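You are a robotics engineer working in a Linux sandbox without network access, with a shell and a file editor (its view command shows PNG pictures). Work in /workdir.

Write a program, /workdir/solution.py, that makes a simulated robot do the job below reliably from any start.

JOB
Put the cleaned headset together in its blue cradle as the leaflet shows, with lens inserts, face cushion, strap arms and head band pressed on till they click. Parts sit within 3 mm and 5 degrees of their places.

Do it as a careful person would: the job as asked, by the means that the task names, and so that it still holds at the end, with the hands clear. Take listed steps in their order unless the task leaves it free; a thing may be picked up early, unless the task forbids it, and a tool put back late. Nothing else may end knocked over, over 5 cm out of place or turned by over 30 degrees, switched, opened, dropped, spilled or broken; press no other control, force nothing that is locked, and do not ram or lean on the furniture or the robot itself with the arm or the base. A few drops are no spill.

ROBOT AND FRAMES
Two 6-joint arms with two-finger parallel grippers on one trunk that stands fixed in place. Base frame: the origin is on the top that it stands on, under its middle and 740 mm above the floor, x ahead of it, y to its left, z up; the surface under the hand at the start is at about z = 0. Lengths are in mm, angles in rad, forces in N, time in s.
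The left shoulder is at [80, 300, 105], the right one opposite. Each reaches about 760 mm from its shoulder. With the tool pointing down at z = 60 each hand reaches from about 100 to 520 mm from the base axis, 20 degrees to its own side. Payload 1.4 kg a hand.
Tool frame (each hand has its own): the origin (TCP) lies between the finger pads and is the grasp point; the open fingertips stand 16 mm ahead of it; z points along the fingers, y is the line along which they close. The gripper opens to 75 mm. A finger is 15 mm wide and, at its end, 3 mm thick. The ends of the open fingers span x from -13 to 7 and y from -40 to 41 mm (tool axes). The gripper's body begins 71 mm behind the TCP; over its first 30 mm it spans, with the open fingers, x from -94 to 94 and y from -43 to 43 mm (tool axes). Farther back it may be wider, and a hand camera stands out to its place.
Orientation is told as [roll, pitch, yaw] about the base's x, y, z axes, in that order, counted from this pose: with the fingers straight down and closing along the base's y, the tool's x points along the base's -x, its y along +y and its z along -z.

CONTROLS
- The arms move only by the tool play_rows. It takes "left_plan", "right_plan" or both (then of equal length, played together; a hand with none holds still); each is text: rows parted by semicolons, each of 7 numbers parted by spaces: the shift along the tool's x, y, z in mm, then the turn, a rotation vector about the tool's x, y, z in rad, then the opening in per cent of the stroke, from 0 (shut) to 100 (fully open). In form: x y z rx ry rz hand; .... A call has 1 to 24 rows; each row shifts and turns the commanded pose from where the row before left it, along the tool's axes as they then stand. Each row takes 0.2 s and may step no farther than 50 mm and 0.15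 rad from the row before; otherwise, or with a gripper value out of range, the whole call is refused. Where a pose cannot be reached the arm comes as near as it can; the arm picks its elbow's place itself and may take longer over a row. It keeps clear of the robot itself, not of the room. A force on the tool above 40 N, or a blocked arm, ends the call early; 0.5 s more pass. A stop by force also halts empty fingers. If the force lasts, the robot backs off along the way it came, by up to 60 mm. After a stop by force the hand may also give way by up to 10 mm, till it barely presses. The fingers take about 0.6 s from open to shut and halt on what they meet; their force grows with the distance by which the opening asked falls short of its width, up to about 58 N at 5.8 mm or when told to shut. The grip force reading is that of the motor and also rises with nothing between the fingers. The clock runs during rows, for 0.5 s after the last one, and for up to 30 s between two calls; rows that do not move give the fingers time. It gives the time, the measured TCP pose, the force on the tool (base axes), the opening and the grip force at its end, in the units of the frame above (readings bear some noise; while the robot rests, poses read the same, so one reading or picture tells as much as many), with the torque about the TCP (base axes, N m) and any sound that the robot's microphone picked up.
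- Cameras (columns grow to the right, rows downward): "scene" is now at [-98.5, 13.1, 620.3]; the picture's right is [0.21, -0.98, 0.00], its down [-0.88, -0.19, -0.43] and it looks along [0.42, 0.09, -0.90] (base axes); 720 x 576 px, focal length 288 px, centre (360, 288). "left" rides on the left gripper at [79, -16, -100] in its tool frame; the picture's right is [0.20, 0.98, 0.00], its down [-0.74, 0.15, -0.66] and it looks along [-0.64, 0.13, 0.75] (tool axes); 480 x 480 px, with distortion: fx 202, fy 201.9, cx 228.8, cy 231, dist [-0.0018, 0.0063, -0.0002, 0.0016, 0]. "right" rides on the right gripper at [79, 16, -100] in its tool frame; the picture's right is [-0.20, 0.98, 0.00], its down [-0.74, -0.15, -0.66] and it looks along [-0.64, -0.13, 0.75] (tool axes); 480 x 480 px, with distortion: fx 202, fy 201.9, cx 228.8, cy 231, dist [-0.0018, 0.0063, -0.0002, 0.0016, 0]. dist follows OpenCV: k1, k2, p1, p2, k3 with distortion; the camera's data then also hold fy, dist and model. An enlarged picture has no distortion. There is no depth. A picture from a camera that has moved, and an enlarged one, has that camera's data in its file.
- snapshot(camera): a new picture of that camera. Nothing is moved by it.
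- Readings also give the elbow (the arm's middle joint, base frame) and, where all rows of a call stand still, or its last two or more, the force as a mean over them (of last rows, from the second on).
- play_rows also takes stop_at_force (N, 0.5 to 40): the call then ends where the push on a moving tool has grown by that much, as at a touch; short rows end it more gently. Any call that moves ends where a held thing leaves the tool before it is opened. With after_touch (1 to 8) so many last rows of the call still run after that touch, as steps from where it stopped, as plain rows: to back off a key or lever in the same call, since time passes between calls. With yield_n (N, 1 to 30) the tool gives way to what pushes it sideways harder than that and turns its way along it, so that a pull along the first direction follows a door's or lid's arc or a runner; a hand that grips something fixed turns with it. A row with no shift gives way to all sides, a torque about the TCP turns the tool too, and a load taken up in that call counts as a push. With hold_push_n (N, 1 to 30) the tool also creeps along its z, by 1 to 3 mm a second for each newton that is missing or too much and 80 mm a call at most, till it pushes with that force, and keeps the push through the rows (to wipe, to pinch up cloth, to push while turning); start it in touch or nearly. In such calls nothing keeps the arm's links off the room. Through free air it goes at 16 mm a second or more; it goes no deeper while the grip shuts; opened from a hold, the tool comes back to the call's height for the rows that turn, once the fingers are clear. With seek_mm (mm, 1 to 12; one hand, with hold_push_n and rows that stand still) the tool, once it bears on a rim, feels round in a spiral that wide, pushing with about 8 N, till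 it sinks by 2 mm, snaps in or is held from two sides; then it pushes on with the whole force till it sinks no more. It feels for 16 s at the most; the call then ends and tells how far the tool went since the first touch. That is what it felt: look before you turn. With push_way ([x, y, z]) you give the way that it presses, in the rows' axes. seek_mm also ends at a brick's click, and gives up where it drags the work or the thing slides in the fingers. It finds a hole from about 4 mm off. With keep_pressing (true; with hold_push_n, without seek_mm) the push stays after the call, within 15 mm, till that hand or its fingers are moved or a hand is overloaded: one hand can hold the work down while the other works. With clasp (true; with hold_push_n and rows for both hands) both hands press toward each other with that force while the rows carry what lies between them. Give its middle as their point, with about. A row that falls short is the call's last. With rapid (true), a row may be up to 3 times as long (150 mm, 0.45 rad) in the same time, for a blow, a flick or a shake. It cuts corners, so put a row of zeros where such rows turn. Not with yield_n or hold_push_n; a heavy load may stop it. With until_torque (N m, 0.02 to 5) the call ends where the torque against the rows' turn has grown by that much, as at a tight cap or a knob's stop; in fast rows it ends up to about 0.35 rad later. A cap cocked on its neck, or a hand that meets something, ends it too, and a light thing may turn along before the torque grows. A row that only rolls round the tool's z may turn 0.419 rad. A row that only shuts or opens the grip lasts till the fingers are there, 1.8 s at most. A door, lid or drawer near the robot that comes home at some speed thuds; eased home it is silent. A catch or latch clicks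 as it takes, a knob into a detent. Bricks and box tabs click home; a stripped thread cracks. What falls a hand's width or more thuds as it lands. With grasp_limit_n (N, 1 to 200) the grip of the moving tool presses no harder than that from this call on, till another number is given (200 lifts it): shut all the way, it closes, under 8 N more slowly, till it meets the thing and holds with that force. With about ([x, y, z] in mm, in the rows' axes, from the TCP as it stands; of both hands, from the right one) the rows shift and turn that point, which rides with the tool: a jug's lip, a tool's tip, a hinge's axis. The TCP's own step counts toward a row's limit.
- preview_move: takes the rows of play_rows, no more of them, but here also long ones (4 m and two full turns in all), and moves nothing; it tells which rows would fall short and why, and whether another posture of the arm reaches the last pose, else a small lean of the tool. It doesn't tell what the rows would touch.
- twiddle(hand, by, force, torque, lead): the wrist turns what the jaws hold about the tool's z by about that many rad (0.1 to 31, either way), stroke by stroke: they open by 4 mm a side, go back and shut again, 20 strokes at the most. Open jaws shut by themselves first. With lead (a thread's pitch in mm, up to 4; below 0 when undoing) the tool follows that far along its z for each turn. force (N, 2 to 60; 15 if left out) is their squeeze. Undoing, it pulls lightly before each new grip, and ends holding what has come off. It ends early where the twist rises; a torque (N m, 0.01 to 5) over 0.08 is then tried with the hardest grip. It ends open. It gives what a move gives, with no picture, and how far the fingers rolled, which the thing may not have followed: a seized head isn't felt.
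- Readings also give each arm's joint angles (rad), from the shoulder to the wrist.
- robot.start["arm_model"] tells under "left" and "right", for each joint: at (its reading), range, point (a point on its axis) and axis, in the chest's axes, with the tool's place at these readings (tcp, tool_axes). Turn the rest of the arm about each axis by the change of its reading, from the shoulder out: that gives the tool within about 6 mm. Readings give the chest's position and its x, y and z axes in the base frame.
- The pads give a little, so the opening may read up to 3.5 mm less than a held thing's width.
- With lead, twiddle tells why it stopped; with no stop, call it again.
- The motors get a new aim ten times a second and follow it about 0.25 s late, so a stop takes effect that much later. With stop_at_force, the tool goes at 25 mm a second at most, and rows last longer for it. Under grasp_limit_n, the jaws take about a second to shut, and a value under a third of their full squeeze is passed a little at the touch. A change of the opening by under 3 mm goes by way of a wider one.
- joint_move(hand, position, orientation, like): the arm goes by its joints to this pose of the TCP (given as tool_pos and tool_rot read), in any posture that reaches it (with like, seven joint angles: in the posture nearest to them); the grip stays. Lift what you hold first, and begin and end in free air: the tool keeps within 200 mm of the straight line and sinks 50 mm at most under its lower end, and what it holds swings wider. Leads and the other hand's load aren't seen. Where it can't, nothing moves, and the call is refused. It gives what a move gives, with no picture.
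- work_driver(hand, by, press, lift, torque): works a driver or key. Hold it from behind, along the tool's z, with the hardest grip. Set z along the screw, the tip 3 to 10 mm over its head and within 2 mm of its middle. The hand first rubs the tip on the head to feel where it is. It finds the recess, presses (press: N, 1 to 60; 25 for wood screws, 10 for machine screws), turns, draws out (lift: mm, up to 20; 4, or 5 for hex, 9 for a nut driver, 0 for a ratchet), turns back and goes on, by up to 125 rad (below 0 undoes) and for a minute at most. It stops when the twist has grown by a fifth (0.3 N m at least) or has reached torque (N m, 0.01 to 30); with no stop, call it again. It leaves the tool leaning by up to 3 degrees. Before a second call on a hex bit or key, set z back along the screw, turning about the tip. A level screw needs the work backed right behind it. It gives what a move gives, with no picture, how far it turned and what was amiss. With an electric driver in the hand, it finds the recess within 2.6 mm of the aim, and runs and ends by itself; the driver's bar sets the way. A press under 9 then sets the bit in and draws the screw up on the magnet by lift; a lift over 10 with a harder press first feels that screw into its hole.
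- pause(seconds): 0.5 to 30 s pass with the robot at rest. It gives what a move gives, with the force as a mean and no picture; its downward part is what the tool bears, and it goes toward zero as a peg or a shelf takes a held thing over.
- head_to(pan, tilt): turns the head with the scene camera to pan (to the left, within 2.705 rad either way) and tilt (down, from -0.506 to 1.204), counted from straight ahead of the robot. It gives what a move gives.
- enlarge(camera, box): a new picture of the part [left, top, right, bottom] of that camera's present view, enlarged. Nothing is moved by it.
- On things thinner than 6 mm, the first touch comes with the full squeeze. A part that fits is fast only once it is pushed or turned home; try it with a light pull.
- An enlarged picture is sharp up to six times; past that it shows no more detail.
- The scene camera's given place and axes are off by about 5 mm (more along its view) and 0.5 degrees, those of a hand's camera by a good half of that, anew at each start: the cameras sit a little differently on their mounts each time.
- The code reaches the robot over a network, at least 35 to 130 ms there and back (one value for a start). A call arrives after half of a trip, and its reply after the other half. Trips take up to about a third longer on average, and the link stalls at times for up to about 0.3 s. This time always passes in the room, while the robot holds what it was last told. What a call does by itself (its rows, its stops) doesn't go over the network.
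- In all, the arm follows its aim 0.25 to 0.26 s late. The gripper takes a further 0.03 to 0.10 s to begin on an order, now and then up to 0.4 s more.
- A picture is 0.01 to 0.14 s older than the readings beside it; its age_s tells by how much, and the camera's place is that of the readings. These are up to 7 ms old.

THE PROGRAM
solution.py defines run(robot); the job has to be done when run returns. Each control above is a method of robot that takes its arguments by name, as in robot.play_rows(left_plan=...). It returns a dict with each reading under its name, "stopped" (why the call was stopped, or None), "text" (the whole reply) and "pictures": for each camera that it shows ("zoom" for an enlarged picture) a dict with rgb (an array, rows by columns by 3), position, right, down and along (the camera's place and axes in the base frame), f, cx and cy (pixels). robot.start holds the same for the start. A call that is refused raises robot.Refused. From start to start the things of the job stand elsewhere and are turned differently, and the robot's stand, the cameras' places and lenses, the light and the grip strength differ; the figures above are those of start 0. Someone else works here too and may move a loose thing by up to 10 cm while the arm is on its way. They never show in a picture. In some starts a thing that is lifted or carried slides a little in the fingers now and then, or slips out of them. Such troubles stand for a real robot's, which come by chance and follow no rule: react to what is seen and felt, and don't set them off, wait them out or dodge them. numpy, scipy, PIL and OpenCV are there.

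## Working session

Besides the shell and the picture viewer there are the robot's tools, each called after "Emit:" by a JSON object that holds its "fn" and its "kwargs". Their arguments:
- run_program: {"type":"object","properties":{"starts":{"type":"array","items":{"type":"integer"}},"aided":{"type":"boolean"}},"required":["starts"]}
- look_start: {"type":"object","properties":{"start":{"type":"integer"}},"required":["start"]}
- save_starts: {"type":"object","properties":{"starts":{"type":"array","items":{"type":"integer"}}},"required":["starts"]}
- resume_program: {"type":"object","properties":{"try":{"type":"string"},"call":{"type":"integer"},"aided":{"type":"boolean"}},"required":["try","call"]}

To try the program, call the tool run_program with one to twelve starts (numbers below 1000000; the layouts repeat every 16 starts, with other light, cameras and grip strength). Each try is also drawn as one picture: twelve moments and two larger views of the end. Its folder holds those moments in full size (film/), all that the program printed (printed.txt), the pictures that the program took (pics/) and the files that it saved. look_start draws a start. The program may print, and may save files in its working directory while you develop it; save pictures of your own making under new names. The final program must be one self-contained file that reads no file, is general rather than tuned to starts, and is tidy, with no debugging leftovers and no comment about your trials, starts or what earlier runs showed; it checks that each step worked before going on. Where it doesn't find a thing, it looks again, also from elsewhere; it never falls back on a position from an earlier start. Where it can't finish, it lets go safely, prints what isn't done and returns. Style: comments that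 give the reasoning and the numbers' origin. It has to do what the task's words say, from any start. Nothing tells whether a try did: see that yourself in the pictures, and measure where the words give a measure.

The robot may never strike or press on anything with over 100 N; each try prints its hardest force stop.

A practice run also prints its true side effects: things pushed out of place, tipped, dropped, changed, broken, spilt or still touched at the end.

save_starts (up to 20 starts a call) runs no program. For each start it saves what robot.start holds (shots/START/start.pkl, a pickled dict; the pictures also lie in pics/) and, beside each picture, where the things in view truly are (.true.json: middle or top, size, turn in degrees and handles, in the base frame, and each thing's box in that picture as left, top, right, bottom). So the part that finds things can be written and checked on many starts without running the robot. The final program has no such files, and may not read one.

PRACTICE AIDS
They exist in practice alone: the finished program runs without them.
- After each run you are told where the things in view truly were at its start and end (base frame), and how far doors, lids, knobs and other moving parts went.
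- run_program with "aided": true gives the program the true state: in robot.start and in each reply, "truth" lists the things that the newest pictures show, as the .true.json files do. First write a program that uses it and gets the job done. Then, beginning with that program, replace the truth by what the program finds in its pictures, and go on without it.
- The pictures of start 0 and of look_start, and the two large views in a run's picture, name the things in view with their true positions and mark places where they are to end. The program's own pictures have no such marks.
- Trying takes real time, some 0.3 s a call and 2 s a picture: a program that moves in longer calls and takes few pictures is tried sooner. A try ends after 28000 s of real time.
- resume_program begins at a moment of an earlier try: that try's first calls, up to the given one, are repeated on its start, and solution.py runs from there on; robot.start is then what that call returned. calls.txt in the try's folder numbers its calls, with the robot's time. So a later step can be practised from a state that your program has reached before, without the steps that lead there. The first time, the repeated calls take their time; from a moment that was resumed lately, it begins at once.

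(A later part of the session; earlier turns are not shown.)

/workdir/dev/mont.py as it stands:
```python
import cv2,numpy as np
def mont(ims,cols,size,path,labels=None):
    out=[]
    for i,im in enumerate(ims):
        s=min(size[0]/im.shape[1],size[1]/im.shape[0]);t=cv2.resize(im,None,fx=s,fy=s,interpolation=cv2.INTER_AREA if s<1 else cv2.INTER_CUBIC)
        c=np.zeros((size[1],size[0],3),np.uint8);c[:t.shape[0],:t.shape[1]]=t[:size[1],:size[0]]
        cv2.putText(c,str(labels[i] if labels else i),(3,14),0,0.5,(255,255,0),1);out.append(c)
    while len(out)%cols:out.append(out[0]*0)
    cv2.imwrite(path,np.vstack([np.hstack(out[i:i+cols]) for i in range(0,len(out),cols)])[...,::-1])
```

```bash
cd /workdir && for s in 7 10; do echo "=== $s"; awk '/^==/{c++} c>=1' runs/024_start$s/log.txt | cut -c1-190 | head -75; done
```

```text
=== 7
== lens insert [ 509.  -229.8  124.2] right w 46 lean 15 seat [ 345.3 -199.6   53.   -45.1] t 98.5 real 174
  sight [37]  1 ins98 | [ 5.3  5.6  2.9  0.2 -0.3  0.2] 
  sight [38]  1 ins92 | [ 0.3  0.9  0.6  0.  -0.1 -0.1] 
  sight [39]  1 ins87 | [-0.5 -0.1  0.8  0.1 -0.1 -0.1] 
  sight [40]  1 ins86 | [ 0.1  0.3  0.5 -0.1  0.1 -0. ] 
 held 44.2 off plan [-0.7 -0.4 -0.4 -0.1  0.1 -0.8]
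  feel [41]  2 ins89 | [0. 0. 0. 0. 0. 0.] [ 0.1 -0.1 -1.1  0.1 -0.2  0.5]
  sight [42]  2 ins96 cra93 vis91 blo94 arm0 arm97 | [-0.   3.   0.5  0.4  0.4 -0.5] [-0.  0. -0.  0. -0. -0.]
  sight [43]  2 ins94 cra94 vis92 blo92 arm0 arm0 | [-0.8 -0.6  0.6  0.  -0.   0.2] [-0.  0. -0.  0. -0. -0.]
  sight [44, 45]  2 cra90/93 vis93/84 blo94 arm0 arm0 ins95/85 | [ 0.2 -0.3  0.2 -0.  -0.1  0. ] [ 0.1  0.  -0.1  0.  -0.1 -0. ]
   miss 0.3 10.4 F [-3.2, 0.1, -0.1]
   lowered to [3.2 1.1 3.2] clicks False
   lowered to [4.2 1.6 7.5] clicks False
  sight [46, 47]  2 cra94/91 vis93/84 blo93 arm0 arm0 ins93/87 | [ 0.1 -0.4  0.2 -0.1  0.2  0.2] [-0.   0.  -0.1  0.  -0.  -0. ]
   miss 4.5 7.4 F [6.7, 1.4, 5.2]
 fit_on FAIL off [ 4.5  0.2  7.4  0.2 -0.3 -0.2] F [6.7, 1.4, 5.2] clicks False t 168.9
the lens insert did not slip on
  feel [48]  2 ins95 | [0. 0. 0. 0. 0. 0.] [-0.  -0.1  0.2 -0.   0.2  0.5]
  sight [49]  2 ins95 cra91 vis92 blo97 arm0 arm92 | [ 0.1 -0.3  0.5 -0.1  0.1  0.1] [-0.  0. -0.  0. -0. -0.]
  sight [50]  2 ins94 cra92 vis92 blo93 arm0 arm0 | [-0.7 -1.1 -0.   0.  -0.   0.3] [-0.  0. -0.  0. -0. -0.]
  sight [51, 52]  2 cra93/92 vis93/85 blo93 arm0 arm0 ins95/86 | [-0.  -0.6  0.2  0.1 -0.  -0. ] [ 0.1  0.  -0.1  0.  -0.1 -0. ]
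   miss 1.0 10.7 F [-3.4, -0.1, 0.3]
   lowered to [2.6 0.1 1.2] clicks False
   lowered to [ 1.3 -0.   1. ] clicks False
  sight [53, 54]  2 cra95/92 vis94/84 blo96 arm0 ins92/85 | [ 0.1 -0.1  0.5 -0.   0.1  0. ] [ 0.1  0.  -0.1  0.  -0.  -0. ]
   miss 1.2 0.4 F [6.5, 1.9, 3.1]
 fit_on  off [ 1.1 -0.4  0.4  0.1  0.2 -0.2] F [6.5, 1.9, 3.1] clicks False t 188.9
  >> 197.3 heard snap
 press  off [-2.1 -0.1 -3.8 -0.   0.5  0.1] F [3.3, 0.2, 20.6] clicks True t 197.3
   miss 2.1 -3.8 F [3.3, 0.2, 20.6]
  >> 198.7 heard pop
the lens insert did not go home
  confirm [55] head strap arm True [96] [ 524.  -346.5    7.5  -42.4] from guess 0
  confirm [56] head strap arm True [98] [ 482.8 -309.7    7.3  -42.9] from guess 0
  confirm [57] head spacer frame True [90] [220.3 138.   -0.   31.5] from guess 0
  confirm [58] head lens insert True [97] [ 216.2 -302.7   -0.   152.8] from guess 0
  confirm [59] head lens insert True [100] [ 345.7 -199.9   52.7   15.1] from guess 0
  confirm [60] head head band True [96] [ 322.  -392.6   -0.     3.2] from guess 0
  confirm face cushion hidden [ 480.3 -540.8]
== lens insert [ 345.7 -199.9   15.1] right w 46 lean 1 seat [ 300.2 -154.4   53.1  -45.2] t 207.4 real 361
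  sight [61]  1 cra93 vis86 ins100 | [-2.6  0.3 -0.4 -0.1 -0.3  0.1] 
  sight [62]  1 cra94 vis94 ins100 | [-0.3  0.4  0.4 -0.  -0.  -0. ] 
  sight [63]  1 cra0 vis96 ins99 | [-0.4  0.2 -0.1 -0.1  0.1  0.1] 
  >> 230.0 heard snap
 held 43.9 off plan [ 0.2 -0.4  0.1 -0.   0.2 -0.2]
  >> 232.5 heard pop
  feel [64]  3 ins100 | [0. 0. 0. 0. 0. 0.] [-3.8  0.8 16.1 -0.8 -2.5  0.3]
  >> 234.4 stopped stopped in row 1 (right hand): the held thing left the tool; the commanded pose is now the measured one
 fit_on FAIL off [-67.9  19.9   9.5   4.5  -0.2 164.7] F [-2.2, -1.2, -0.4] clicks False t 234.4
right arm: stopped in row 1 (right hand): the held thing left the tool; the commanded pose is now the measured one
  confirm [65] head strap arm True [98] [ 523.3 -346.1    7.4  -42.7] from guess 1
  confirm [66] head strap arm True [98] [ 482.3 -309.5    7.2  -43.1] from guess 1
  confirm [67] head spacer frame True [90] [220.3 138.   -0.   31.5] from guess 0
  confirm [68] head lens insert True [98] [ 216.3 -302.7   -0.   150.1] from guess 0
  confirm [69] head head band True [95] [ 322.  -392.6   -0.     3.2] from guess 0
  confirm face cushion hidden [ 480.3 -540.8]
 look_round head for ['lens insert']
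  confirm [70] head lens insert False [28] [ 300.2 -154.4   55.1  -45.1] from guess 0
  confirm [71] head lens insert False [23] [ 345.4 -199.7   55.1  -45.1] from guess 0
 look_round left for ['lens insert']
  confirm lens insert hidden [ 300.2 -154.4]
  confirm lens insert hidden [ 345.4 -199.7]
 look_round right for ['lens insert']
  confirm [72] right lens insert False [15] [ 300.2 -154.4   55.1  -45.1] from guess 0
  confirm [73] right lens insert False [22] [ 345.4 -199.7   55.1  -45.1] from guess 0
 look_round head for ['lens insert']
  confirm [74] head lens insert False [28] [ 300.2 -154.4   55.1  -45.1] from guess 0
  confirm lens insert hidden [ 345.4 -199.7]
 look_round left for ['lens insert']
  confirm [75] left lens insert False [43] [ 300.2 -154.4   55.1  -45.1] from guess 0
  confirm [76] left lens insert False [34] [ 345.4 -199.7   55.1  -45.1] from guess 0
 look_round right for ['lens insert']
  confirm [77] right lens insert False [15] [ 300.2 -154.4   55.1  -45.1] from guess 0
  confirm [78] right lens insert True [100] [ 348.9 -200.7   55.   -45.3] from guess 4
== lens insert [ 348.9 -200.7  -45.3] right w 46 lean 13 seat [ 300.2 -154.4   53.1  -45.1] t 269.5 real 453
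=== 10
== lens insert [460.1 117.1 149.2] left w 46 lean 0 seat [313.4  16.   53.1 -89.8] t 41.2 real 88
  sight [20]  1 ins98 | [ 5.1  2.5 -3.2  0.2 -1.2 -0.4] 
  sight [21] FAIL 2 ins0 | [0. 0. 0. 0. 0. 0.] 
the lens insert is not seen where it should be
  confirm [22] head head band True [93] [ 369.9 -351.4   -0.   -26.6] from guess 0
  confirm [23] head strap arm True [94] [ 339.9 -214.     7.9  -63.9] from guess 1
  confirm [24] head strap arm True [96] [ 315.4 -164.     7.5  -64. ] from guess 1
  confirm [25] head face cushion True [99] [ 435.1 -171.2    0.   -87.9] from guess 0
  confirm [26] head spacer frame True [93] [ 407.8  299.4    0.1 -101. ] from guess 0
  confirm [27] head lens insert True [85] [188.8 182.6  -0.  152.4] from guess 0
 look_round head for ['lens insert']
  confirm [28] head lens insert True [99] [469.6 193.2  -0.  152.1] from guess 4
== lens insert [469.6 193.2 152.1] left w 46 lean 15 seat [313.4  16.   53.1 -89.8] t 73.5 real 151
  sight [29]  1 fra83 ins97 | [ 2.2 -2.3 -0.3 -0.8 -0.5  0.3] 
  sight [30]  1 ins86 | [-0.2 -0.9 -0.4 -0.1 -0.4  0. ] 
  sight [31]  1 ins88 | [-0.1  0.3 -0.   0.   0.1 -0. ] 
 held 44.0 off plan [-0.3 -0.3 -0.8  0.1  0.1 -0. ]
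  feel [32]  2 ins92 | [0. 0. 0. 0. 0. 0.] [ 0.2  0.6 -0.9 -0.1 -0.4  0.4]
  sight [33]  4 ins82 cra69 vis82 ban0 blo87 arm81 cus73 fra93 | [ 1.1  2.7  4.5 -0.3  0.7  0.3] [ 0. -0.  0.  0.  0. -0.]
  sight [34]  4 ins81 cra70 vis85 blo90 arm0 cus85 fra0 | [-0.2  0.4 -0.6 -0.1 -0.1  0. ] [ 0. -0.  0.  0.  0. -0.]
   trim left [-0.4  0.4  1.4] leeway 0.55
  sight [35, 36]  4 cra76/93 vis83/83 blo91 arm0 cus84 fra100 ins80/85 | [-0.   0.2  0.  -0.1 -0.2 -0.1] [ 0.1  0.1 -0.   0.  -0.  -0. ]
   miss 0.6 12.4 F [-1.2, 2.0, 0.0]
   lowered to [-0.1 -0.3  0. ] clicks False
   lowered to [ 0.2 -0.5  0.8] clicks False
  sight [37, 38]  4 cra76/94 vis82/83 blo85 arm0 cus91 fra0 ins75/88 | [ 0.2  0.5  0.5 -0.1  0.  -0.1] [ 0.1  0.  -0.   0.  -0.  -0. ]
   miss 0.4 0.2 F [5.2, -6.2, 3.5]
 fit_on  off [ 0.4  0.2  0.2  0.1 -0.2  0.2] F [5.2, -6.2, 3.5] clicks False t 125.2
  >> 133.9 heard snap
 press  off [-1.8  0.3 -3.9 -0.1 -0.1 -0.4] F [0.6, -1.8, 20.3] clicks True t 133.9
   miss 1.8 -3.9 F [0.6, -1.8, 20.3]
  >> 135.3 heard pop
the lens insert did not go home
  confirm [39] head head band True [93] [ 369.9 -351.3   -0.   -26.6] from guess 0
  confirm [40] head strap arm True [95] [ 339.4 -213.7    7.9  -64.1] from guess 1
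  confirm [41] head strap arm True [95] [ 315.6 -164.1    7.1  -64. ] from guess 0
  confirm [42] head face cushion True [98] [ 435.1 -171.3    0.   -88. ] from guess 2
  confirm [43] head spacer frame True [93] [ 407.8  299.4    0.1 -101. ] from guess 1
  confirm [44] head lens insert True [96] [188.8 182.4  -0.  148.3] from guess 0
  confirm [45] head lens insert True [99] [313.   16.2  52.4 -29.4] from guess 0
== lens insert [313.   16.2 -29.4] right w 46 lean 14 seat [313.2  16.   53.1 -89.7] t 147.5 real 271
  sight [46]  1 cra84 vis77 ins93 | [ 8.1 -9.   7.2 -0.3  0.3  0.5] 
  sight [47]  1 cra83 vis89 ins78 | [-1.3  0.7  0.7 -0.1 -0.1  0.1] 
  sight [48]  1 cra0 vis84 ins79 | [ 0.8 -0.8  0.1 -0.2 -0.1 -0.1] 
  >> 176.8 heard snap
 held 44.0 off plan [-0.3  0.3  0.3 -0.1 -0.1 -1.1]
  feel [49]  3 ins76 | [0. 0. 0. 0. 0. 0.] [ 0.1 -0.6 -0.5 -0.7  0.1  0.3]
  >> 182.0 heard pop
  sight [50] FAIL 4 ins93 cra34 vis20 fra34 ins0 | [0. 0. 0. 0. 0. 0.] [-0.4  0.   0.7 -0.7  3.6  0.2]
 fit_on FAIL off [-0.2  1.8 44.4  0.2 -0.7  0.1] F [4.6, 4.1, 2.7] clicks False t 182.0
the cradle is not seen where it should be
  feel [51]  2 ins95 | [0. 0. 0. 0. 0. 0.] [ 0.2 -0.  -0.4 -0.1  0.7 -0.2]
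  sight [52] FAIL 3 ins90 cra40 vis25 fra31 | [0. 0. 0. 0. 0. 0.] [-0.  0.  0. -0. -0.  0.]
 fit_on FAIL off [ 2.8  0.6 44.8 -0.5 -4.4  0.1] F [5.8, 6.7, 3.9] clicks False t 188.4
the cradle is not seen where it should be
  feel [53]  2 ins96 | [0. 0. 0. 0. 0. 0.] [-0.3 -0.1  0.5  0.   0.3 -0. ]
  sight [54] FAIL 3 ins95 cra36 vis24 fra40 ins0 | [0. 0. 0. 0. 0. 0.] [-0. -0. -0.  0. -0. -0.]
 fit_on FAIL off [ 2.2 -0.5 45.9 -0.6 -4.5 -0.1] F [5.6, 7.0, 4.3] clicks False t 194.2
the cradle is not seen where it should be
  feel [55]  2 ins94 | [0. 0. 0. 0. 0. 0.] [ 0.   0.   0.   0.   0.  -0.1]
  sight [56] FAIL 3 ins95 cra31 vis25 fra36 | [0. 0. 0. 0. 0. 0.] [-0.  0. -0. -0. -0.  0.]
 fit_on FAIL off [ 0.9 -0.6 47.2 -0.7 -4.7 -0. ] F [5.0, 5.8, 1.4] clicks False t 200.2
the cradle is not seen where it should be
  feel [57]  2 ins93 | [0. 0. 0. 0. 0. 0.] [ 0.  -0.   0.  -0.   0.   0.1]
   lowered to [ 0.3 -0.4  0.6] clicks False
  confirm [58] head head band True [93] [ 369.9 -351.3   -0.   -26.6] from guess 0
  confirm [59] head strap arm True [97] [ 338.5 -213.3    7.9  -64.1] from guess 1
  confirm [60] head strap arm True [98] [ 314.7 -163.7    7.1  -64.1] from guess 1
  confirm [61] head face cushion True [98] [ 435.1 -171.3    0.   -88. ] from guess 0
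  confirm [62] head spacer frame True [93] [ 407.8  299.4    0.1 -101. ] from guess 0
  confirm [63] head lens insert True [95] [188.8 182.4  -0.  151.8] from guess 0
  confirm [64] head lens insert True [88] [ 193.6 -112.    -0.    11.9] from guess 2
== lens insert [ 193.6 -112.    11.9] left w 46 lean 15 seat [313.1  16.1  53.1 -89.8] t 237.4 real 407
  sight [65]  1 ins95 | [ 2.8 -4.4  1.3  0.1 -1.5 -0.3] 
  sight [66]  1 ins96 | [ 0.2  0.3  0.5 -0.  -0.1 -0. ] 
```

```bash
cd /workdir && ls dev runs | head -100 | tr '\n' ' '; echo; for d in runs/023_* runs/024_*; do awk -v d=$(basename $d) '/^== /{p=($2=="lens"); if(p){match($0,/(left|right) w 46 lean [0-9]+/); a=substr($0,RSTART,RLENGTH)}} p&&/^ held/{h=$0; sub(/.*off plan/,"",h)} p&&/^  feel/{f=$0; sub(/.*\] \[/,"[",f)} p&&/^ fit_on/{o=$0; sub(/.*off/,"",o); sub(/ F.*/,"",o)} p&&/^ press/{q=$0; sub(/.*off/,"",q); sub(/ clicks.*/,"",q); print d,a,"|",h,f,"|",o,q}' $d/log.txt; done | sed 's/_start/ /; s/ w 46 lean//; s/  */ /g; s/\[ /[/g' | cut -c1-210
```

```text
dev: base.py calib.py collect1.py collect2.py colstat.py det_test.py drop.py ed.py exp1.py exp2.py exp3.py exp4.py exp5.py hooks.py kin.py lib.py m.py models.py mont.py off_find.py order.py plan2.py plan_test.py recs.py rect.py refit.py slides.py sum.sh tips.py vis.py  runs: 002_start0 003_start1 004_start1 005_start11 005_start4 006_start1 007_start1 008_start1 009_start1 010_start10 011_start11 011_start4 012_start10 013_start10 014_start10 015_start16 015_start17 015_start18 015_start19 015_start20 015_start21 016_start22 016_start23 016_start24 016_start25 016_start26 016_start27 016_start28 016_start29 016_start30 016_start31 016_start32 016_start33 017_start1 018_start16 018_start17 018_start18 018_start21 018_start23 018_start25 018_start26 018_start28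 018_start29 018_start32 018_start46 018_start48 019_start25 020_start25 021_start25 022_start25 023_start17 023_start18 023_start19 023_start21 023_start23 023_start25 023_start28 023_start30 023_start31 023_start33 023_start41 023_start46 024_start0 024_start1 024_start10 024_start12 024_start13 
023 17 left 15 | [-0.6 -0.5 -0.3 0.1 0.1 1.3] [0.4 0.7 -0.4 -0. -0.2 0. ] | [0.5 -0.1 -0. -0.1 -0.2 0. ] [0.4 0.2 -1.1 -0. -0.1 0. ] F [1.4, -1.7, 10.9]
023 17 left 0 | [-0.9 0.3 -0.9 0.1 -0. 0.1] [1. 0. -0.4 -0.1 -0.4 -0.4] | [-0.2 0.1 0.7 -0.3 0.3 -0.3] [0.7 -0.3 -1. -0.3 0. -0.2] F [-0.7, -1.2, 8.4]
023 18 left 0 | [-0.6 -0.3 0.1 -0. 0. -0.1] [0.2 0.7 -0.2 -0.2 -0.3 -0.1] | [0.7 0.4 0.6 -0.1 -0.1 -0.1] [1. -0. -0.7 -0.1 -0.3 0. ] F [5.5, -1.5, 6.4]
023 18 left 0 | [0.1 -0.1 0.2 -0. 0.2 -0.1] [0.3 0.5 -0.2 -0.2 -0.4 -0.1] | [0.1 -0.1 0.2 0.2 0. -0.1] [0.8 -0. -1. 0.1 -0.2 -0. ] F [5.9, -1.8, 7.5]
023 19 left 15 | [0.1 -0.4 -0.6 0.2 -0.1 1.4] [0.6 0.7 -1. -0.2 -0.3 -0.4] | [0.8 0.5 0.6 0.2 0.1 -0.1] [0.4 0.7 -1. 0.2 0.2 0.1] F [5.6, -4.3, 5.7]
023 19 right 0 | [-0. 0.7 -0.2 0.2 0. 0.1] [0.2 -1. -0. -0.1 -0.3 0.1] | [0.3 -0.1 1.1 -0.3 -0.5 0.1] [0.6 0.2 -0.9 0. -0.7 0.1] F [-0.5, -0.8, 7.7]
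023 21 left 0 | [-0.1 -0.1 0.6 -0.1 -0.3 0. ] [0.1 0.4 -0.4 -0.1 -0.1 -0.3] | [0.3 0.3 0.7 0. -0.2 0.2] [0.9 -0.1 -1. -0.1 -0.4 0.1] F [0.7, -1.5, 9.4]
023 21 left 15 | [-0.5 -0.1 -1.1 0.1 -0.3 -0.1] [0. 0.4 -0.5 -0.1 -0.4 0.2] | [1.1 -1.3 -0.1 -0.2 -0.4 0. ] [1.1 -1.3 -0.1 -0.2 -0.4 0. ] F [4.0, -1.4, 2.8]
023 23 right 15 | [-0.9 -0.2 -0.5 -0. 0. -0.2] [0.3 -0.4 -0.2 -0. -0.1 0.1] | [0.6 0.1 1.1 -0. -0.4 0.1] [0.3 0.6 -0.8 -0. -0.3 0.1] F [1.6, 0.6, 7.9]
023 23 right 0 | [0.1 0.4 -0.5 0.5 0.1 -0.5] [0.2 -0.9 -0.3 0.4 -0.3 0. ] | [0.6 -0. -0.9 -0.2 0.1 -0.1] [0.6 -0. -0.9 -0.2 0.1 -0.1] F [4.9, 1.5, 3.1]
023 25 left 15 | [-0.5 -0.1 1.6 -0.1 -0.2 -0.2] [0.1 0.3 -1.3 0.1 -0.4 0.1] | [0.1 -0.2 0.8 -0.1 -0. 0. ] [1.2 0.3 -1.3 0. -0.2 0. ] F [-0.9, -0.4, 6.3]
023 25 left 0 | [0.5 0.7 -0.2 -0.3 0. -0.2] [0.3 -0.5 -0.2 0.2 -0.4 0.1] | [0.1 0.1 0.3 0.4 0.1 0.1] [0.6 0.2 -0.7 0.3 0.1 0. ] F [5.1, -1.4, 6.2]
023 28 left 0 | [-1. -0.2 -0.8 0. 0. 0. ] [0.6 0.4 -1.3 0.4 -0.4 -0.1] | [-0.7 0.5 0.1 0.1 0.1 0. ] [-0.7 0.5 0.1 0.1 0.1 0. ] F [6.5, -6.1, 4.9]
023 28 right 0 | [-0.1 0.6 0.9 0.3 0.5 -0.1] [0.9 -0.9 -0. 0.4 -0.5 -0.1] | [0.7 0.2 1.3 -0.5 0.5 -0.3] [0.8 -0. -0.4 -0.5 0. 0.1] F [5.1, 2.4, 3.8]
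023 30 left 0 | [0.6 0.5 0.9 -0.9 0.1 0.4] [-0.6 -0.3 -1.3 0.3 -0.3 -0.2] | [1. -0.1 -1.9 0.1 -0.2 0. ] [1. -0.1 -1.9 0.1 -0.2 0. ] F [0.7, 1.9, 4.2]
023 30 left 0 | [-0.9 0.2 -0.1 0.5 -0.2 1.1] [0.3 0.1 -1. -0.1 -0.4 -0. ] | [0.9 0.4 -0.9 0.1 -0. 0. ] [0.9 0.4 -0.9 0.1 -0. 0. ] F [4.4, -6.6, 1.7]
023 31 left 0 | [-0.1 -0.4 -0.9 -0.1 -0.3 0.7] [-0. 0.7 -0.7 -0. -0.2 -0.1] | [-0.2 0.2 0.4 0.3 0.1 0.1] [0.2 0.6 -1.1 0.3 -0. -0. ] F [6.3, -4.5, 6.4]
023 31 left 0 | [0.3 0. -0.7 -0.3 -0.1 0.3] [-0.4 0.3 -0.1 -0.3 -0.3 -0.2] | [0.8 -0.5 -0.2 -0. -0.1 -0. ] [0.8 -0.5 -0.2 -0. -0.1 -0. ] F [6.5, -3.4, 4.9]
023 33 left 15 | [0.2 1. 0.8 -0.2 0.2 0.2] [0.2 -0.7 -0.1 0.1 0. 0.2] | [0.8 0.2 0.6 0.1 -0. 0.2] [0.6 -0.1 -1. 0.1 -0.1 0.1] F [2.2, -3.4, 4.5]
023 33 left 0 | [0. -0.1 -0.8 -0.3 0.1 0.1] [-0.7 0.3 -0.2 0. -0.6 -0. ] | [0.3 -0. 0.8 -0.2 -0.2 0. ] [0.7 -0.2 -0.9 -0.2 -0.2 0. ] F [2.8, -4.6, 7.2]
023 41 left 15 | [-0.4 -0.5 -0.2 -0.2 -0. 0.1] [-0.5 0.8 2. 0.3 0.5 -0.2] | [-0.1 0.4 1. -0.1 -0.3 -0.2] [0.8 0.8 -3.6 0.4 -0.2 -0.2] F [-0.8, -1.6, 4.2]
023 41 left 0 | [0.1 -0.3 -0.4 0.1 0. 0. ] [-0.2 0.5 -0.1 0.1 -0.3 0.1] | [0.4 0.5 0.2 0.1 0.1 0.3] [0.8 0.5 -0.8 0.1 -0. 0.3] F [3.7, -0.1, 7.5]
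023 46 left 0 | [-0.1 0.2 0.3 -0.2 0.3 -0.6] [0.4 -0.1 -1. 0. -1. -0. ] | [0.3 0.3 1.2 0.5 0.1 0.1] [0.9 0.3 -0.8 0.4 0.1 0.2] F [7.4, -5.4, 3.3]
023 46 left 0 | [-0.5 -0.3 0.1 0. -0.2 -0.4] [1.5 0.8 -0.6 -0.2 0. -0. ] | [0.1 0.2 0.6 -0.1 -0.2 -0. ] [0.9 0.5 -0.9 -0. -0.4 0.1] F [1.9, -2.5, 4.4]
024 0 left 0 | [0.4 -0.3 -0.9 -0.2 0.1 0.4] [-0. 0.5 -1.5 -0.1 -0.1 0.5] | [0.4 0.3 -0.9 0. 0.2 -0.3] [0.4 0.3 -0.9 0. 0.2 -0.3] F [4.3, -5.6, 2.8]
024 0 left 30 | [-0.2 -0.6 -0.4 -0.1 0. 0.1] [0.3 0.8 -0.6 0.1 -0.1 0.1] | [1.1 0.6 -0.5 -0.1 2.4 0.3] [0.7 0.5 -2.1 -0.1 2.5 0.2] F [3.2, 1.5, 10.4]
024 1 left 15 | [0.2 -0.6 0.8 -0.3 -0.1 0.4] [0.5 0.9 -1. -0.3 -0.2 0.3] | [0.9 -0. 0.1 0.2 -0.1 -0.4] [1.1 -0.1 -1.3 0.2 0. -0.4] F [2.3, -1.6, 8.8]
024 1 left 0 | [-0.3 0.8 1.1 -0. -0.1 -0. ] [1.1 -0.4 -0.1 -0.1 -0.2 -0.2] | [0.3 0.4 1.1 0.1 -0.2 0. ] [1. -0.1 -1. -0. -0.5 0.1] F [3.3, -5.9, 4.6]
024 10 left 15 | [-0.3 -0.3 -0.8 0.1 0.1 -0. ] [0.2 0.6 -0.9 -0.1 -0.4 0.4] | [0.4 0.2 0.2 0.1 -0.2 0.2] [-1.8 0.3 -3.9 -0.1 -0.1 -0.4] F [0.6, -1.8, 20.3]
024 12 left 15 | [-0.1 0.1 -0.5 0.1 -0.3 -0.2] [-0.1 0.1 -0.5 -0.1 -0.4 0.1] | [0.2 -0.3 -0.3 -0.2 -0.1 -0. ] [0.2 -0.3 -0.3 -0.2 -0.1 -0. ] F [5.6, -7.6, 4.0]
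024 12 right 0 | [-0.8 0.2 0.6 0.1 -0.1 -0. ] [0.3 -0.5 -0.2 0.1 -0.2 0.1] | [-0. -0. 3.7 -0.2 -0.2 0.1] [1.5 0.6 -1.4 -0.2 -0.5 0.3] F [1.2, 2.2, 4.3]
024 13 left 15 | [0.8 -0.4 0.7 -0.3 -0.2 0.1] [0.3 0.6 -0.9 0.1 -0.2 0.1] | [0.5 -0.3 0.5 -0.1 0. -0. ] [0.2 0.3 -0.6 0.2 -0.1 -0.1] F [4.3, -2.5, 5.1]
024 13 left 0 | [-0.4 -0.4 -0.2 0.1 -0.1 1. ] [0. 0.6 -0.4 -0.3 -0.4 -0.5] | [0.8 0.5 -0.5 0.2 -0.3 0.1] [1.5 0.7 -1.7 0.3 -0.5 0.2] F [5.6, -1.9, 4.8]
024 2 left 0 | [0. 0.2 -0.3 -0.3 0. 0.2] [0.4 -0. -0.6 -0. -0.3 -0.1] | [0.4 0.5 -0. -0.2 0.2 0.1] [0.4 0.5 -0. -0.2 0.2 0.1] F [7.2, -4.6, 2.8]
024 2 left 0 | [-0.8 0. 0.8 0. -0.3 -0.7] [1.5 0.2 -0.8 -0.2 0.1 0. ] | [0.3 -0.5 -0.1 0. -0.2 -0.2] [0.3 -0.5 -0.1 0. -0.2 -0.2] F [6.9, -1.8, 2.0]
024 3 left 15 | [0.1 -0.9 -0.1 0.3 -0.1 -0.1] [-0.7 1.3 -0.7 0.3 -0.8 -0. ] | [0.4 -0.2 -0.9 -0.4 0.2 -0.1] [0.4 -0.2 -0.9 -0.4 0.2 -0.1] F [4.0, -7.3, 1.4]
024 3 right 0 | [-0.4 0.6 -0.2 -0.1 0.2 0.2] [0.7 -1.1 -0.6 0. -0.6 0.3] | [-0.3 -0.2 4. -0. -0.2 -0.1] [1.6 0.4 -1.3 -0.1 -0.6 -0.2] F [1.5, 2.6, 8.0]
024 4 left 0 | [-0.3 -0. 0.4 0.1 0.1 -0. ] [0.4 0.5 0.2 0. -0.2 -0.1] | [0.8 0.6 0.5 -0. 0.1 -0.1] [1. 0.5 -1.7 -0. 0. 0. ] F [7.3, -2.8, 3.9]
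024 4 left 0 | [0. -0.4 1.4 -0.3 0.4 0.4] [-0.2 0.8 -1.2 -0.3 -0.6 -0.3] | [1.2 -0.9 -0. -0.1 0. 0.3] [1.2 -0.9 -0. -0.1 0. 0.3] F [5.6, -2.1, 1.9]
024 5 left 0 | [0.3 -0.2 0.4 -0. 0.1 1.3] [-0.1 0.4 0. -0.1 -0.3 0.3] | [0.4 0.3 -1.7 -0.3 -0. 0.1] [0.4 0.3 -1.7 -0.3 -0. 0.1] F [-1.6, -0.3, 4.8]
024 5 left 0 | [-0.5 -0.1 0.2 0. 0.2 0.1] [0.4 0.2 -0.5 -0.1 -0.4 0. ] | [-1.4 -0.3 0.1 0.1 0.1 -0. ] [-1.4 -0.3 0.1 0.1 0.1 -0. ] F [7.9, -0.3, 1.8]
024 6 left 0 | [0.5 0.8 -0.3 -0.2 0.1 0.1] [1. -0.5 0. -0.2 -0.2 -0.1] | [0.9 -0.2 -1. 0.1 -0. -0.3] [0.9 -0.2 -1. 0.1 -0. -0.3] F [7.2, -4.2, 3.9]
024 6 left 15 | [-0.4 -0.4 0.4 0.2 -0.3 0. ] [0.1 0.7 -1.2 -0.2 -0.5 -0.1] | [0.7 0.7 0.3 0.1 -0.2 -0.1] [0.7 0.5 -1.4 0.1 -0. -0.2] F [0.2, -1.6, 8.2]
024 7 right 15 | [-0.7 -0.4 -0.4 -0.1 0.1 -0.8] [-0. -0.1 0.2 -0. 0.2 0.5] | [1.1 -0.4 0.4 0.1 0.2 -0.2] [-2.1 -0.1 -3.8 -0. 0.5 0.1] F [3.3, 0.2, 20.6]
024 8 left 0 | [-0.2 0.1 -0.5 -0.1 0. -0.3] [0.1 0.2 -0.2 -0.2 -0.3 0.4] | [0.5 -0.2 0.4 0.2 -0. -0.2] [1.7 -0. -0.7 0.3 -0.2 -0.1] F [0.2, 0.3, 8.2]
024 8 left 0 | [-0.8 -0.2 -0.8 -0. -0.1 0. ] [-0.1 0.5 -0.3 -0.1 -0.5 0.3] | [-0.1 0.7 -0.7 0.1 0. 0.1] [-0.1 0.7 -0.7 0.1 0. 0.1] F [1.1, 1.0, 5.7]
```

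```bash
cd /workdir && ls -t /tmp/*.py | head -20 | tr '\n' ' '; echo; ls runs/024_start10 | grep -v '^o[0-9]' | tr '\n' ' '; echo; cut -c1-170 runs/024_start10/calls.txt | awk '{print}' | sed -n '60,110p'
```

```text
/tmp/want.py /tmp/e.py /tmp/c.py /tmp/b.py /tmp/a.py /tmp/sol_018.py /tmp/t.py /tmp/t2.py 
calls.txt film film.png log.txt pics printed.txt solution.py views.pkl 
60 114.4 s play_rows
61 115.7 s play_rows
62 116.9 s play_rows
63 118.1 s play_rows
64 119.3 s play_rows
65 119.4 s enlarge
66 119.5 s enlarge
67 122.3 s play_rows
68 123.5 s play_rows
69 125.2 s play_rows
70 125.3 s enlarge
71 125.4 s enlarge
72 127.8 s play_rows
73 129.0 s play_rows
74 130.2 s play_rows
75 131.4 s play_rows
76 132.7 s play_rows
77 133.9 s play_rows
78 135.3 s play_rows
79 137.3 s play_rows
80 139.5 s play_rows
81 145.1 s play_rows
82 147.5 s play_rows
83 147.6 s enlarge
84 148.1 s enlarge
85 148.5 s enlarge
86 148.9 s enlarge
87 149.4 s enlarge
88 149.9 s enlarge
89 150.3 s enlarge
90 163.4 s play_rows
91 166.1 s play_rows
92 166.2 s enlarge
93 168.8 s play_rows
94 168.9 s enlarge
95 171.7 s play_rows
96 171.8 s enlarge
97 173.6 s play_rows
98 174.8 s play_rows
99 176.8 s play_rows
100 178.8 s play_rows
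101 178.9 s enlarge
102 182.0 s play_rows
103 182.1 s enlarge
104 184.6 s play_rows
105 185.8 s play_rows
106 185.9 s enlarge
107 188.4 s play_rows
108 188.6 s enlarge
109 190.8 s play_rows
110 192.1 s play_rows
```

```bash
cd /workdir && cat src/20_kin.py; grep -n "def gripper_shape" -A32 src/30_shapes.py; grep -n "def lens_shape" -A10 src/30_shapes.py; grep -n "def visor_shape" -A22 src/30_shapes.py
```

```text
# ---------------------------------------------------------------------------
# Kinematics and bulk of an arm. Link lengths and joint ranges are those of
# robot.start["arm_model"], without its third joint, which cannot move.
# ---------------------------------------------------------------------------

SIDES = {"left": 1, "right": -1}
LOWEST = np.array([-2.583, -1.536, 0.5, -1.536, 0.035, -2.059])  # the elbow stays 0.5 rad bent
HIGHEST = np.array([3.019, 2.059, 3.054, 1.536, 3.107, 2.059])
UPPER_ARM, FOREARM, WRIST, HAND = 264.0, (-60.0, 0, 245.0), 74.2, (44.0, 0, 166.1)
PAD = np.array([0, 0, 8.5])  # middle of the round fingertip: 16 mm less half the finger's width


def arm_base(side):
    return np.array([60.0, 300 * SIDES[side], 105])


def joint_frames(side, q):
    """The frame after each joint, the joint axes in those frames, and the tool's pose."""
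    s = SIDES[side]
    axes = (-s * Z, Y, Y, Y, -s * X, -s * Z)
    offsets = (arm_base(side), 20 * X, UPPER_ARM * Z, FOREARM, WRIST * Z, 0 * Z)
    T, frames = np.eye(4), []
    for axis, offset, angle in zip(axes, offsets, q - [0, 0, 0, 0, np.pi / 2, 0]):
        T = T @ pose(offset, axis * angle)
        frames.append(T)
    return frames, axes, T @ pose(HAND)


def forward(side, q):
    return joint_frames(side, q)[2]


def inverse(side, T):
    """Joint angles, elbow up. Beyond reach the elbow comes out straight, which is out of range."""
    s = SIDES[side]
    wrist = T[:3, 3] - T[:3, :3] @ HAND - arm_base(side)
    azimuth = np.arctan2(wrist[1], wrist[0])
    M = pose(turn=-azimuth * Z)[:3, :3] @ T[:3, :3]
    pitch = np.arctan2(M[0, 2], M[2, 2]) % (2 * np.pi)
    out = np.hypot(wrist[0], wrist[1]) - 20 - WRIST * np.sin(pitch)
    up = wrist[2] - WRIST * np.cos(pitch)
    forearm = norm(FOREARM)
    bend = np.arccos(np.clip((out ** 2 + up ** 2 - UPPER_ARM ** 2 - forearm ** 2) / (2 * UPPER_ARM * forearm), -1, 1))
    shoulder = np.arctan2(out, up) - np.arctan2(forearm * np.sin(bend), UPPER_ARM + forearm * np.cos(bend))
    elbow = bend - np.arctan2(FOREARM[0], FOREARM[2])
    return np.array([-s * azimuth, shoulder, elbow, pitch - shoulder - elbow,
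                     np.pi / 2 + s * np.arcsin(np.clip(M[1, 2], -1, 1)), -s * np.arctan2(M[1, 0], M[1, 1])])


def leeway(q):
    """How far the nearest joint is from the end of its range."""
    return min((q - LOWEST).min(), (HIGHEST - q).min())


def jacobian(side, q, point):
    """How a point that rides with the tool moves with each joint (3 x 6)."""
    frames, axes, _ = joint_frames(side, q)
    return np.array([np.cross(T[:3, :3] @ axis, point - T[:3, 3]) for T, axis in zip(frames, axes)]).T


# A finger is a wedge with a fin toward -x. Levels: z, least x, greatest x, thickness.
FINGER = ((14.5, -4, 4, 3), (9, -11, 7, 3.4), (2, -17, 7, 4.6), (-7, -24, 7, 7), (-18, -33, 7, 11),
          (-31, -44, 7, 16), (-45, -58, 9, 22), (-60, -92, 11, 26))


def hand_spheres(side, width):
    """The gripper as spheres (x, y, z, radius) in the tool frame."""
    spheres = [(x, way * (width + t) / 2, z, t / 2) for z, x0, x1, t in FINGER for way in (-1, 1)
               for x in np.linspace(x0 + t / 2, x1 - t / 2, 2 if z > 10 else 4)]
    spheres += [(x, y, -86, 22) for x in (-76, -44, -10) for y in (-26, 26)]
    lens_side = -16 * SIDES[side]
    spheres += [(-44, 0, -125, 36), (10, lens_side / 3, -125, 12), (35, lens_side / 2, -118, 12),
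                (58, lens_side, -114, 12), (85, lens_side, -108, 22)]
    return np.array(spheres, float)


# The links as spheres: joint frame, then x, y, z in it and the radius.
LINKS = ([(1, 0, 0, z, 48) for z in (70, 135, 200)] + [(2, 0, 0, 0, 55)]
         + [(2, -60, 0, z, 42) for z in (30, 85, 140, 195)] + [(3, 0, 0, 0, 48), (3, 0, 0, 40, 48), (4, 0, 0, 0, 48)])


# The arms' feet and the head's mast, which leans back, as spheres. They are some 20 mm larger than
# life: this is where preview_move has the robot keep clear of itself.
FEET = [(65, s * 300 + y, z, radius) for s in SIDES.values()
        for y, z, radius in ((-74, 30, 54), (-37, 30, 54), (37, 30, 54), (74, 30, 54), (0, 50, 72), (0, 95, 72))]
BODY = np.array(FEET + [(-z / 3, 0, z, 75 if z < 60 else 52) for z in range(10, 500, 40)])


def arm_spheres(side, q, hand):
    """The links and the given tool-frame spheres in the base frame."""
    frames, _, tool = joint_frames(side, q)
    links = np.array([np.r_[apply(frames[j], place), radius] for j, *place, radius in LINKS])
    return np.vstack([links, np.c_[apply(tool, hand[:, :3]), hand[:, 3]]])


214:def gripper_shape(width):
215-    """The gripper as its own camera sees it."""
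216-    levels = ((16, -0.44, 1.16, 1.57, 1.94), (13, -8.05, 6.96, 2.12, 1.99), (-12.1, -27.2, 5.87, 7.57, 6.52),
217-              (-48, -56, 6.3, 22.2, 17.8))
218-    finger = np.array([[[x0, 0, z], [x1, 0, z], [x1, t1, z], [x0, t0, z]] for z, x0, x1, t1, t0 in levels])
219-    return Mesh([loft((finger + [0, width / 2, 0]) * [1, s, 1]) for s in BOTH]
220-                + [box(-40, 0, 52, 80, -170, -47, kind=PLAIN)])
221-
222-
223-class Thing(Frame):
224-    """A shape at a pose.
225-
226-    marks: (colour, points) pairs by which it is found. mixups: turns about z that its colours cannot tell apart.
227-    """
228-
229-    def __init__(self, name, mesh, parent=None, marks=(), mixups=(0,)):
230-        super().__init__(np.eye(4), parent)
231-        self.name, self.mesh, self.marks, self.mixups = name, mesh, marks, mixups
232-        self.cloud = mesh.surface(int(min(mesh.areas.sum() / 5, 12000)))  # a point every 2 to 3 mm
233-        self.rests = [np.eye(4)]  # how it may rest on the table
234-        self.doubt = 2.0  # by how many mm its place may be wrong
235-
236-    def corners(self):
237-        return apply(self.world, self.mesh.vertices)
238-
239-
156:def lens_shape():
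157-    return Mesh([lathe(0, 0, [(23, 0), (23, 12.2), (22, 13.2)], 36), disc(0, 0, 17.8, 13.2, 36)])
158-
159-
160-def open_ring(back=()):
161-    """The middle line of the spacer and the cushion, from one side of the gap round to the other."""
162-    corners = rounded(PIN, 37, 22, 4)
163-    return np.vstack([[[23, -37]], corners[:10], np.array([[x, 37] for x in back]).reshape(-1, 2),
164-                      corners[10:], [[-23, -37]]])
165-
166-
142:def visor_shape():
143-    def face(a, b, r, z):
144-        return level(np.vstack([rounded(a, b, r, 6), [[-18.6, -b], [-7.85, -24.3], [7.85, -24.3], [18.6, -b]]]), z)
145-
146-    solids = [loft([face(84.9, 46, 29.5, z) for z in (8, 48.5)]),
147-              loft([face(82.8, 44.7, 29.2, z) for z in (49.5, PLATE)], SHARP)]
148-    for s in BOTH:
149-        x, y = s * BARREL[0], BARREL[1]
150-        solids += [lathe(x, y, [(18.9, PLATE), (18.9, 57), (17, BARREL_TOP)]), disc(x, y, 15.9, BARREL_TOP),
151-                   lathe(s * PIN, 0, [(2.9, PLATE), (2.9, PIN_TOP - 2), (1.9, PIN_TOP)], 10),
152-                   box(s * SOCKET, 0, 6.35, 14.3, 18, PLATE)]
153-    return Mesh(solids)
154-
155-
156-def lens_shape():
157-    return Mesh([lathe(0, 0, [(23, 0), (23, 12.2), (22, 13.2)], 36), disc(0, 0, 17.8, 13.2, 36)])
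158-
159-
160-def open_ring(back=()):
161-    """The middle line of the spacer and the cushion, from one side of the gap round to the other."""
162-    corners = rounded(PIN, 37, 22, 4)
163-    return np.vstack([[[23, -37]], corners[:10], np.array([[x, 37] for x in back]).reshape(-1, 2),
164-                      corners[10:], [[-23, -37]]])
```

```bash
cd /workdir && grep -H "STOP" runs/01[568]_*/log.txt runs/02[34]_*/log.txt | sed 's/runs\///; s/\/log.txt:==//; s/ t [0-9].*//; s/  */ /g' | cut -c1-150; cat dev/m.py | head -20; tail -30 /tmp/c.py
```

```text
015_start21 face cushion [ 304. -229.5 29.4] right w 12.6 lean 0 STOP [ 250. -110. 0. 0.]
016_start24 head band [ 240.3 -360. -11.2] right w 33.5 lean 0 STOP [ 250. -385. 0. 120.]
016_start28 spacer frame [ 380.6 266.3 -133.6] left w 7.7 lean 0 STOP [360. 275. 0. -90.]
016_start29 face cushion [ 372.5 -227.5 19.9] right w 12.6 lean 0 STOP [ 360. -220. 0. -90.]
016_start29 face cushion [ 312.8 -192. 16.1] right w 12.6 lean 0 STOP [ 360. -220. 0. -90.]
016_start30 spacer frame [ 225.4 348.8 -126.2] left w 7.7 lean 0 STOP [250. 330. 0. -90.]
018_start28 spacer frame [ 380.6 266.3 -133.6] left w 7.7 lean 0 STOP [360. 275. 0. -90.]
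018_start29 face cushion [ 372.4 -227.4 19.9] right w 12.6 lean 0 STOP [ 360. -220. 0. -90.]
018_start46 spacer frame [ 221.6 346.4 -125.7] left w 7.7 lean 0 STOP [250. 330. 0. -90.]
023_start28 spacer frame [ 380.6 266.3 -133.6] left w 7.7 lean 0 STOP [360. 275. 0. -90.]
023_start30 spacer frame [ 225.4 348.8 -126.2] left w 7.7 lean 0 STOP [250. 330. 0. -90.]
023_start46 spacer frame [ 221.6 346.4 -125.7] left w 7.7 lean 0 STOP [250. 330. 0. -90.]
024_start12 spacer frame [ 393.6 265.6 -133.9] left w 7.7 lean 0 STOP [415. 275. 0. 90.]
024_start13 face cushion [ 357.6 -228.9 19.8] right w 12.6 lean 0 STOP [ 360. -220. 0. -90.]
024_start3 head band [ 302.9 -303.1 25. ] right w 61.8 lean 163 STOP [ 360. -330. 0. 120.]
024_start5 face cushion [ 257.2 -201.1 30.2] right w 12.6 lean 0 STOP [ 250. -110. 0. 0.]
024_start5 strap arm [258.3 0.7 -55. ] left w 22 lean 18 STOP [313.9 162.3 25. -90.5]
024_start5 head band [451.5 -13.7 -82.6] left w 61.8 lean 28 STOP [415. 0. 0. 120.]
024_start8 head band [ 282.8 -305.2 129.3] left w 61.8 lean 43 STOP [ 360. -110. 0. 150.]
024_start8 head band [ 306.9 -170.3 109.7] left w 61.8 lean 148 STOP [ 305. -165. 0. 30.]
import sys,glob,cv2
sys.path.insert(0,'/workdir/dev')
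from mont import mont
run=glob.glob(f'/workdir/runs/{sys.argv[1]}*')[0];ids=[]
for a in sys.argv[2].split(','):
    p=a.split('-');ids+=list(range(int(p[0]),int(p[-1])+1))
cols=int(sys.argv[3]) if len(sys.argv)>3 else 4;sz=int(sys.argv[4]) if len(sys.argv)>4 else 400
mont([cv2.imread(f'{run}/o{i:03d}.jpg')[...,::-1] for i in ids],cols,(sz,sz),'/workdir/pics/v.png',ids)
exec(open('/workdir/dev/recs.py').read())
np.set_printoptions(precision=0)
def show(run,side,ns):
    R={r['n']:r for r in recs(run)};prev=None
    for n in ns:
        d=R[n]['arms'][side];q=d['motors'];T=forward(side,q)
        s=f"{run} {n} lag {1000*(d['cmd']-q)}"
        if prev is not None:
            dz=(T-forward(side,prev))[2,3];want=inverse(side,raised(forward(side,prev),dz))
            s+=f" moved {1000*(q-prev)} straight would be {1000*(want-prev)} tcp {(T-forward(side,prev))[:3,3]}"
        print(s);prev=q
show('023_start46','left',[25,26,27,29,31])
show('023_start18','right',[97,98,99,101])
show('023_start28','right',[81,82,84,86])
```

```bash
cd /workdir && cat dev/recs.py dev/lib.py | head -60; cat dev/tips.py | head -30
```

```text
exec(open('/workdir/dev/lib.py').read())
def recs(run):
    out=[]
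    with open(glob.glob(f'/workdir/runs/{run}*/views.pkl')[0],'rb') as f:
        while True:
            try: out.append(pickle.load(f))
            except EOFError: return out
def rebuild(r):
    """frames, things and views of a record"""
    F=dict(head=Frame(np.eye(4),Frame(r['headgiven'])),cradle=Thing('cradle',cradle_shape()),visor=Thing('visor',visor_shape()),leaflet=Thing('leaflet',leaflet_shape(12)),rack=Thing('rack',rack_shape()))
    for i,p in enumerate(make_parts(F["visor"])):F[f'p{i}']=p
    for s in SIDES: F[s]=Frame(np.eye(4));F[s+'cam']=Frame(np.eye(4));F[s+'grip']=Thing('gripper',gripper_shape(r['arms'][s]['width']))
    for k,f in F.items():
        f.local=r['local'][k]
        if k!='head': f.parent=F.get(r['parent'][k])
    V=[]
    for v in r['views']:
        w=View(dict(rgb=cv2.imdecode(v['png'],1),f=v['f'],cx=v['cx'],cy=v['cy']),F[v['cam']],[F[t] for t in v['things']],v['spheres']);w.fitted=[F[t] for t in v['fitted']];V.append(w)
    return F,V

class FakeRobot:
    def __init__(s,n): s.start=start(n)
def scene_at(r,n):
    """a Scene in the state of record r"""
    sc=Scene(FakeRobot(n));set_state(sc,r);return sc
def names(sc):
    d=dict(head=sc.head,cradle=sc.cradle,visor=sc.visor,leaflet=sc.leaflet,rack=sc.rack)
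    for i,p in enumerate(sc.parts): d[f'p{i}']=p
    for a in sc.arms: d[a.side]=a.tool;d[a.side+'cam']=a.camera;d[a.side+'grip']=a.gripper
    return d
def set_state(sc,r):
    F=names(sc);sc.head.parent.local=r['headgiven']
    for k,f in F.items():
        f.local=r['local'][k]
        if k!='head': f.parent=F.get(r['parent'][k])
    sc.known=[F[k] for k in r['known']]
    for a in sc.arms:
        a.held=next((p for p in sc.parts if p.parent is a.tool),None);a.bias=r['arms'][a.side]['bias']
def feed(sc,r):
    """next calls of sc.view give the record's pictures; the arms take the record's readings"""
    F=names(sc);vs=list(r['views'])
    for a in sc.arms:
        d=r['arms'][a.side];T=forward(a.side,d['motors']);rep=dict(a.reply)
        rep[a.side+'_tool_pos']=T[:3,3];rep[a.side+'_tool_rot']=Rotation.from_matrix((T@inv(DOWN))[:3,:3]).as_euler('xyz');rep[a.side+'_width']=d['width'];a.take_in(rep)
    def view(eye,things=(),margin=0):
        v=vs.pop(0);w=View(dict(rgb=cv2.imdecode(v['png'],1),f=v['f'],cx=v['cx'],cy=v['cy']),F[v['cam']],sc.known+([eye.gripper] if eye else []),v['spheres']);sc.last.append(w);return w
    sc.view=view;sc.last=[]
def tw(T): t=twist(T);return np.r_[t[:3],np.degrees(t[3:])]
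def sh(sc,things):
    out=[]
    for v in sc.last:
        f=Fit({Frame(np.eye(4)):spread(1,1)}).fine([(v,t) for t in things]);out.append(' '.join('%s%d'%(t.name.split()[-1][:3],100*f.share([(v,t)])) for t in things))
    return ' / '.join(out)
import glob,pickle,json,sys,time
for _f in sorted(glob.glob('/workdir/src/*.py')): exec(compile(open(_f).read(),_f,'exec'))
sys.path.insert(0,'/workdir/dev')
from mont import mont
np.set_printoptions(precision=2,suppress=True,linewidth=200)
def start(n): return pickle.load(open(f'/workdir/shots/{n}/start.pkl','rb'))
def truth(n):
exec(open('/workdir/dev/recs.py').read())
import re
gm=gripper_shape(44).vertices;gm=gm[gm[:,2]>-20]
rows=[]
for d in sorted(glob.glob('/workdir/runs/01[68]_*')):
    L=open(d+'/log.txt').read().split('\n')
    try: R={r['n']:r for r in recs(d.split('/')[-1])}
    except Exception as e: continue
    cur=None;last=None
    for i,l in enumerate(L):
        if l.startswith('=='): cur=l
        m=re.match(r'  sight \[(\d+)',l)
        if m: last=int(m.group(1))
        if l.startswith(' press') and 'lens' in cur and last in R:
            r=R[last];k=[k for k,p in r['parent'].items() if p in('left','right') and k[0]=='p']
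            if not k: continue
            T=inv(r['local'][k[0]]);tip=apply(T,gm)[:,2].min();tilt=np.degrees(np.arccos(-T[2,2]))
            F=float(re.search(r'F \[.*, (.*)\]',l).group(1))
            rows.append((tip,F,tilt,'FAIL' in l,'pop' in L[i+1],d[-11:]))
for r in sorted(rows): print('%.1f F%.0f l%.0f'%r[:3],'FAIL'*r[3]+'POP'*r[4],end=' | ')
```

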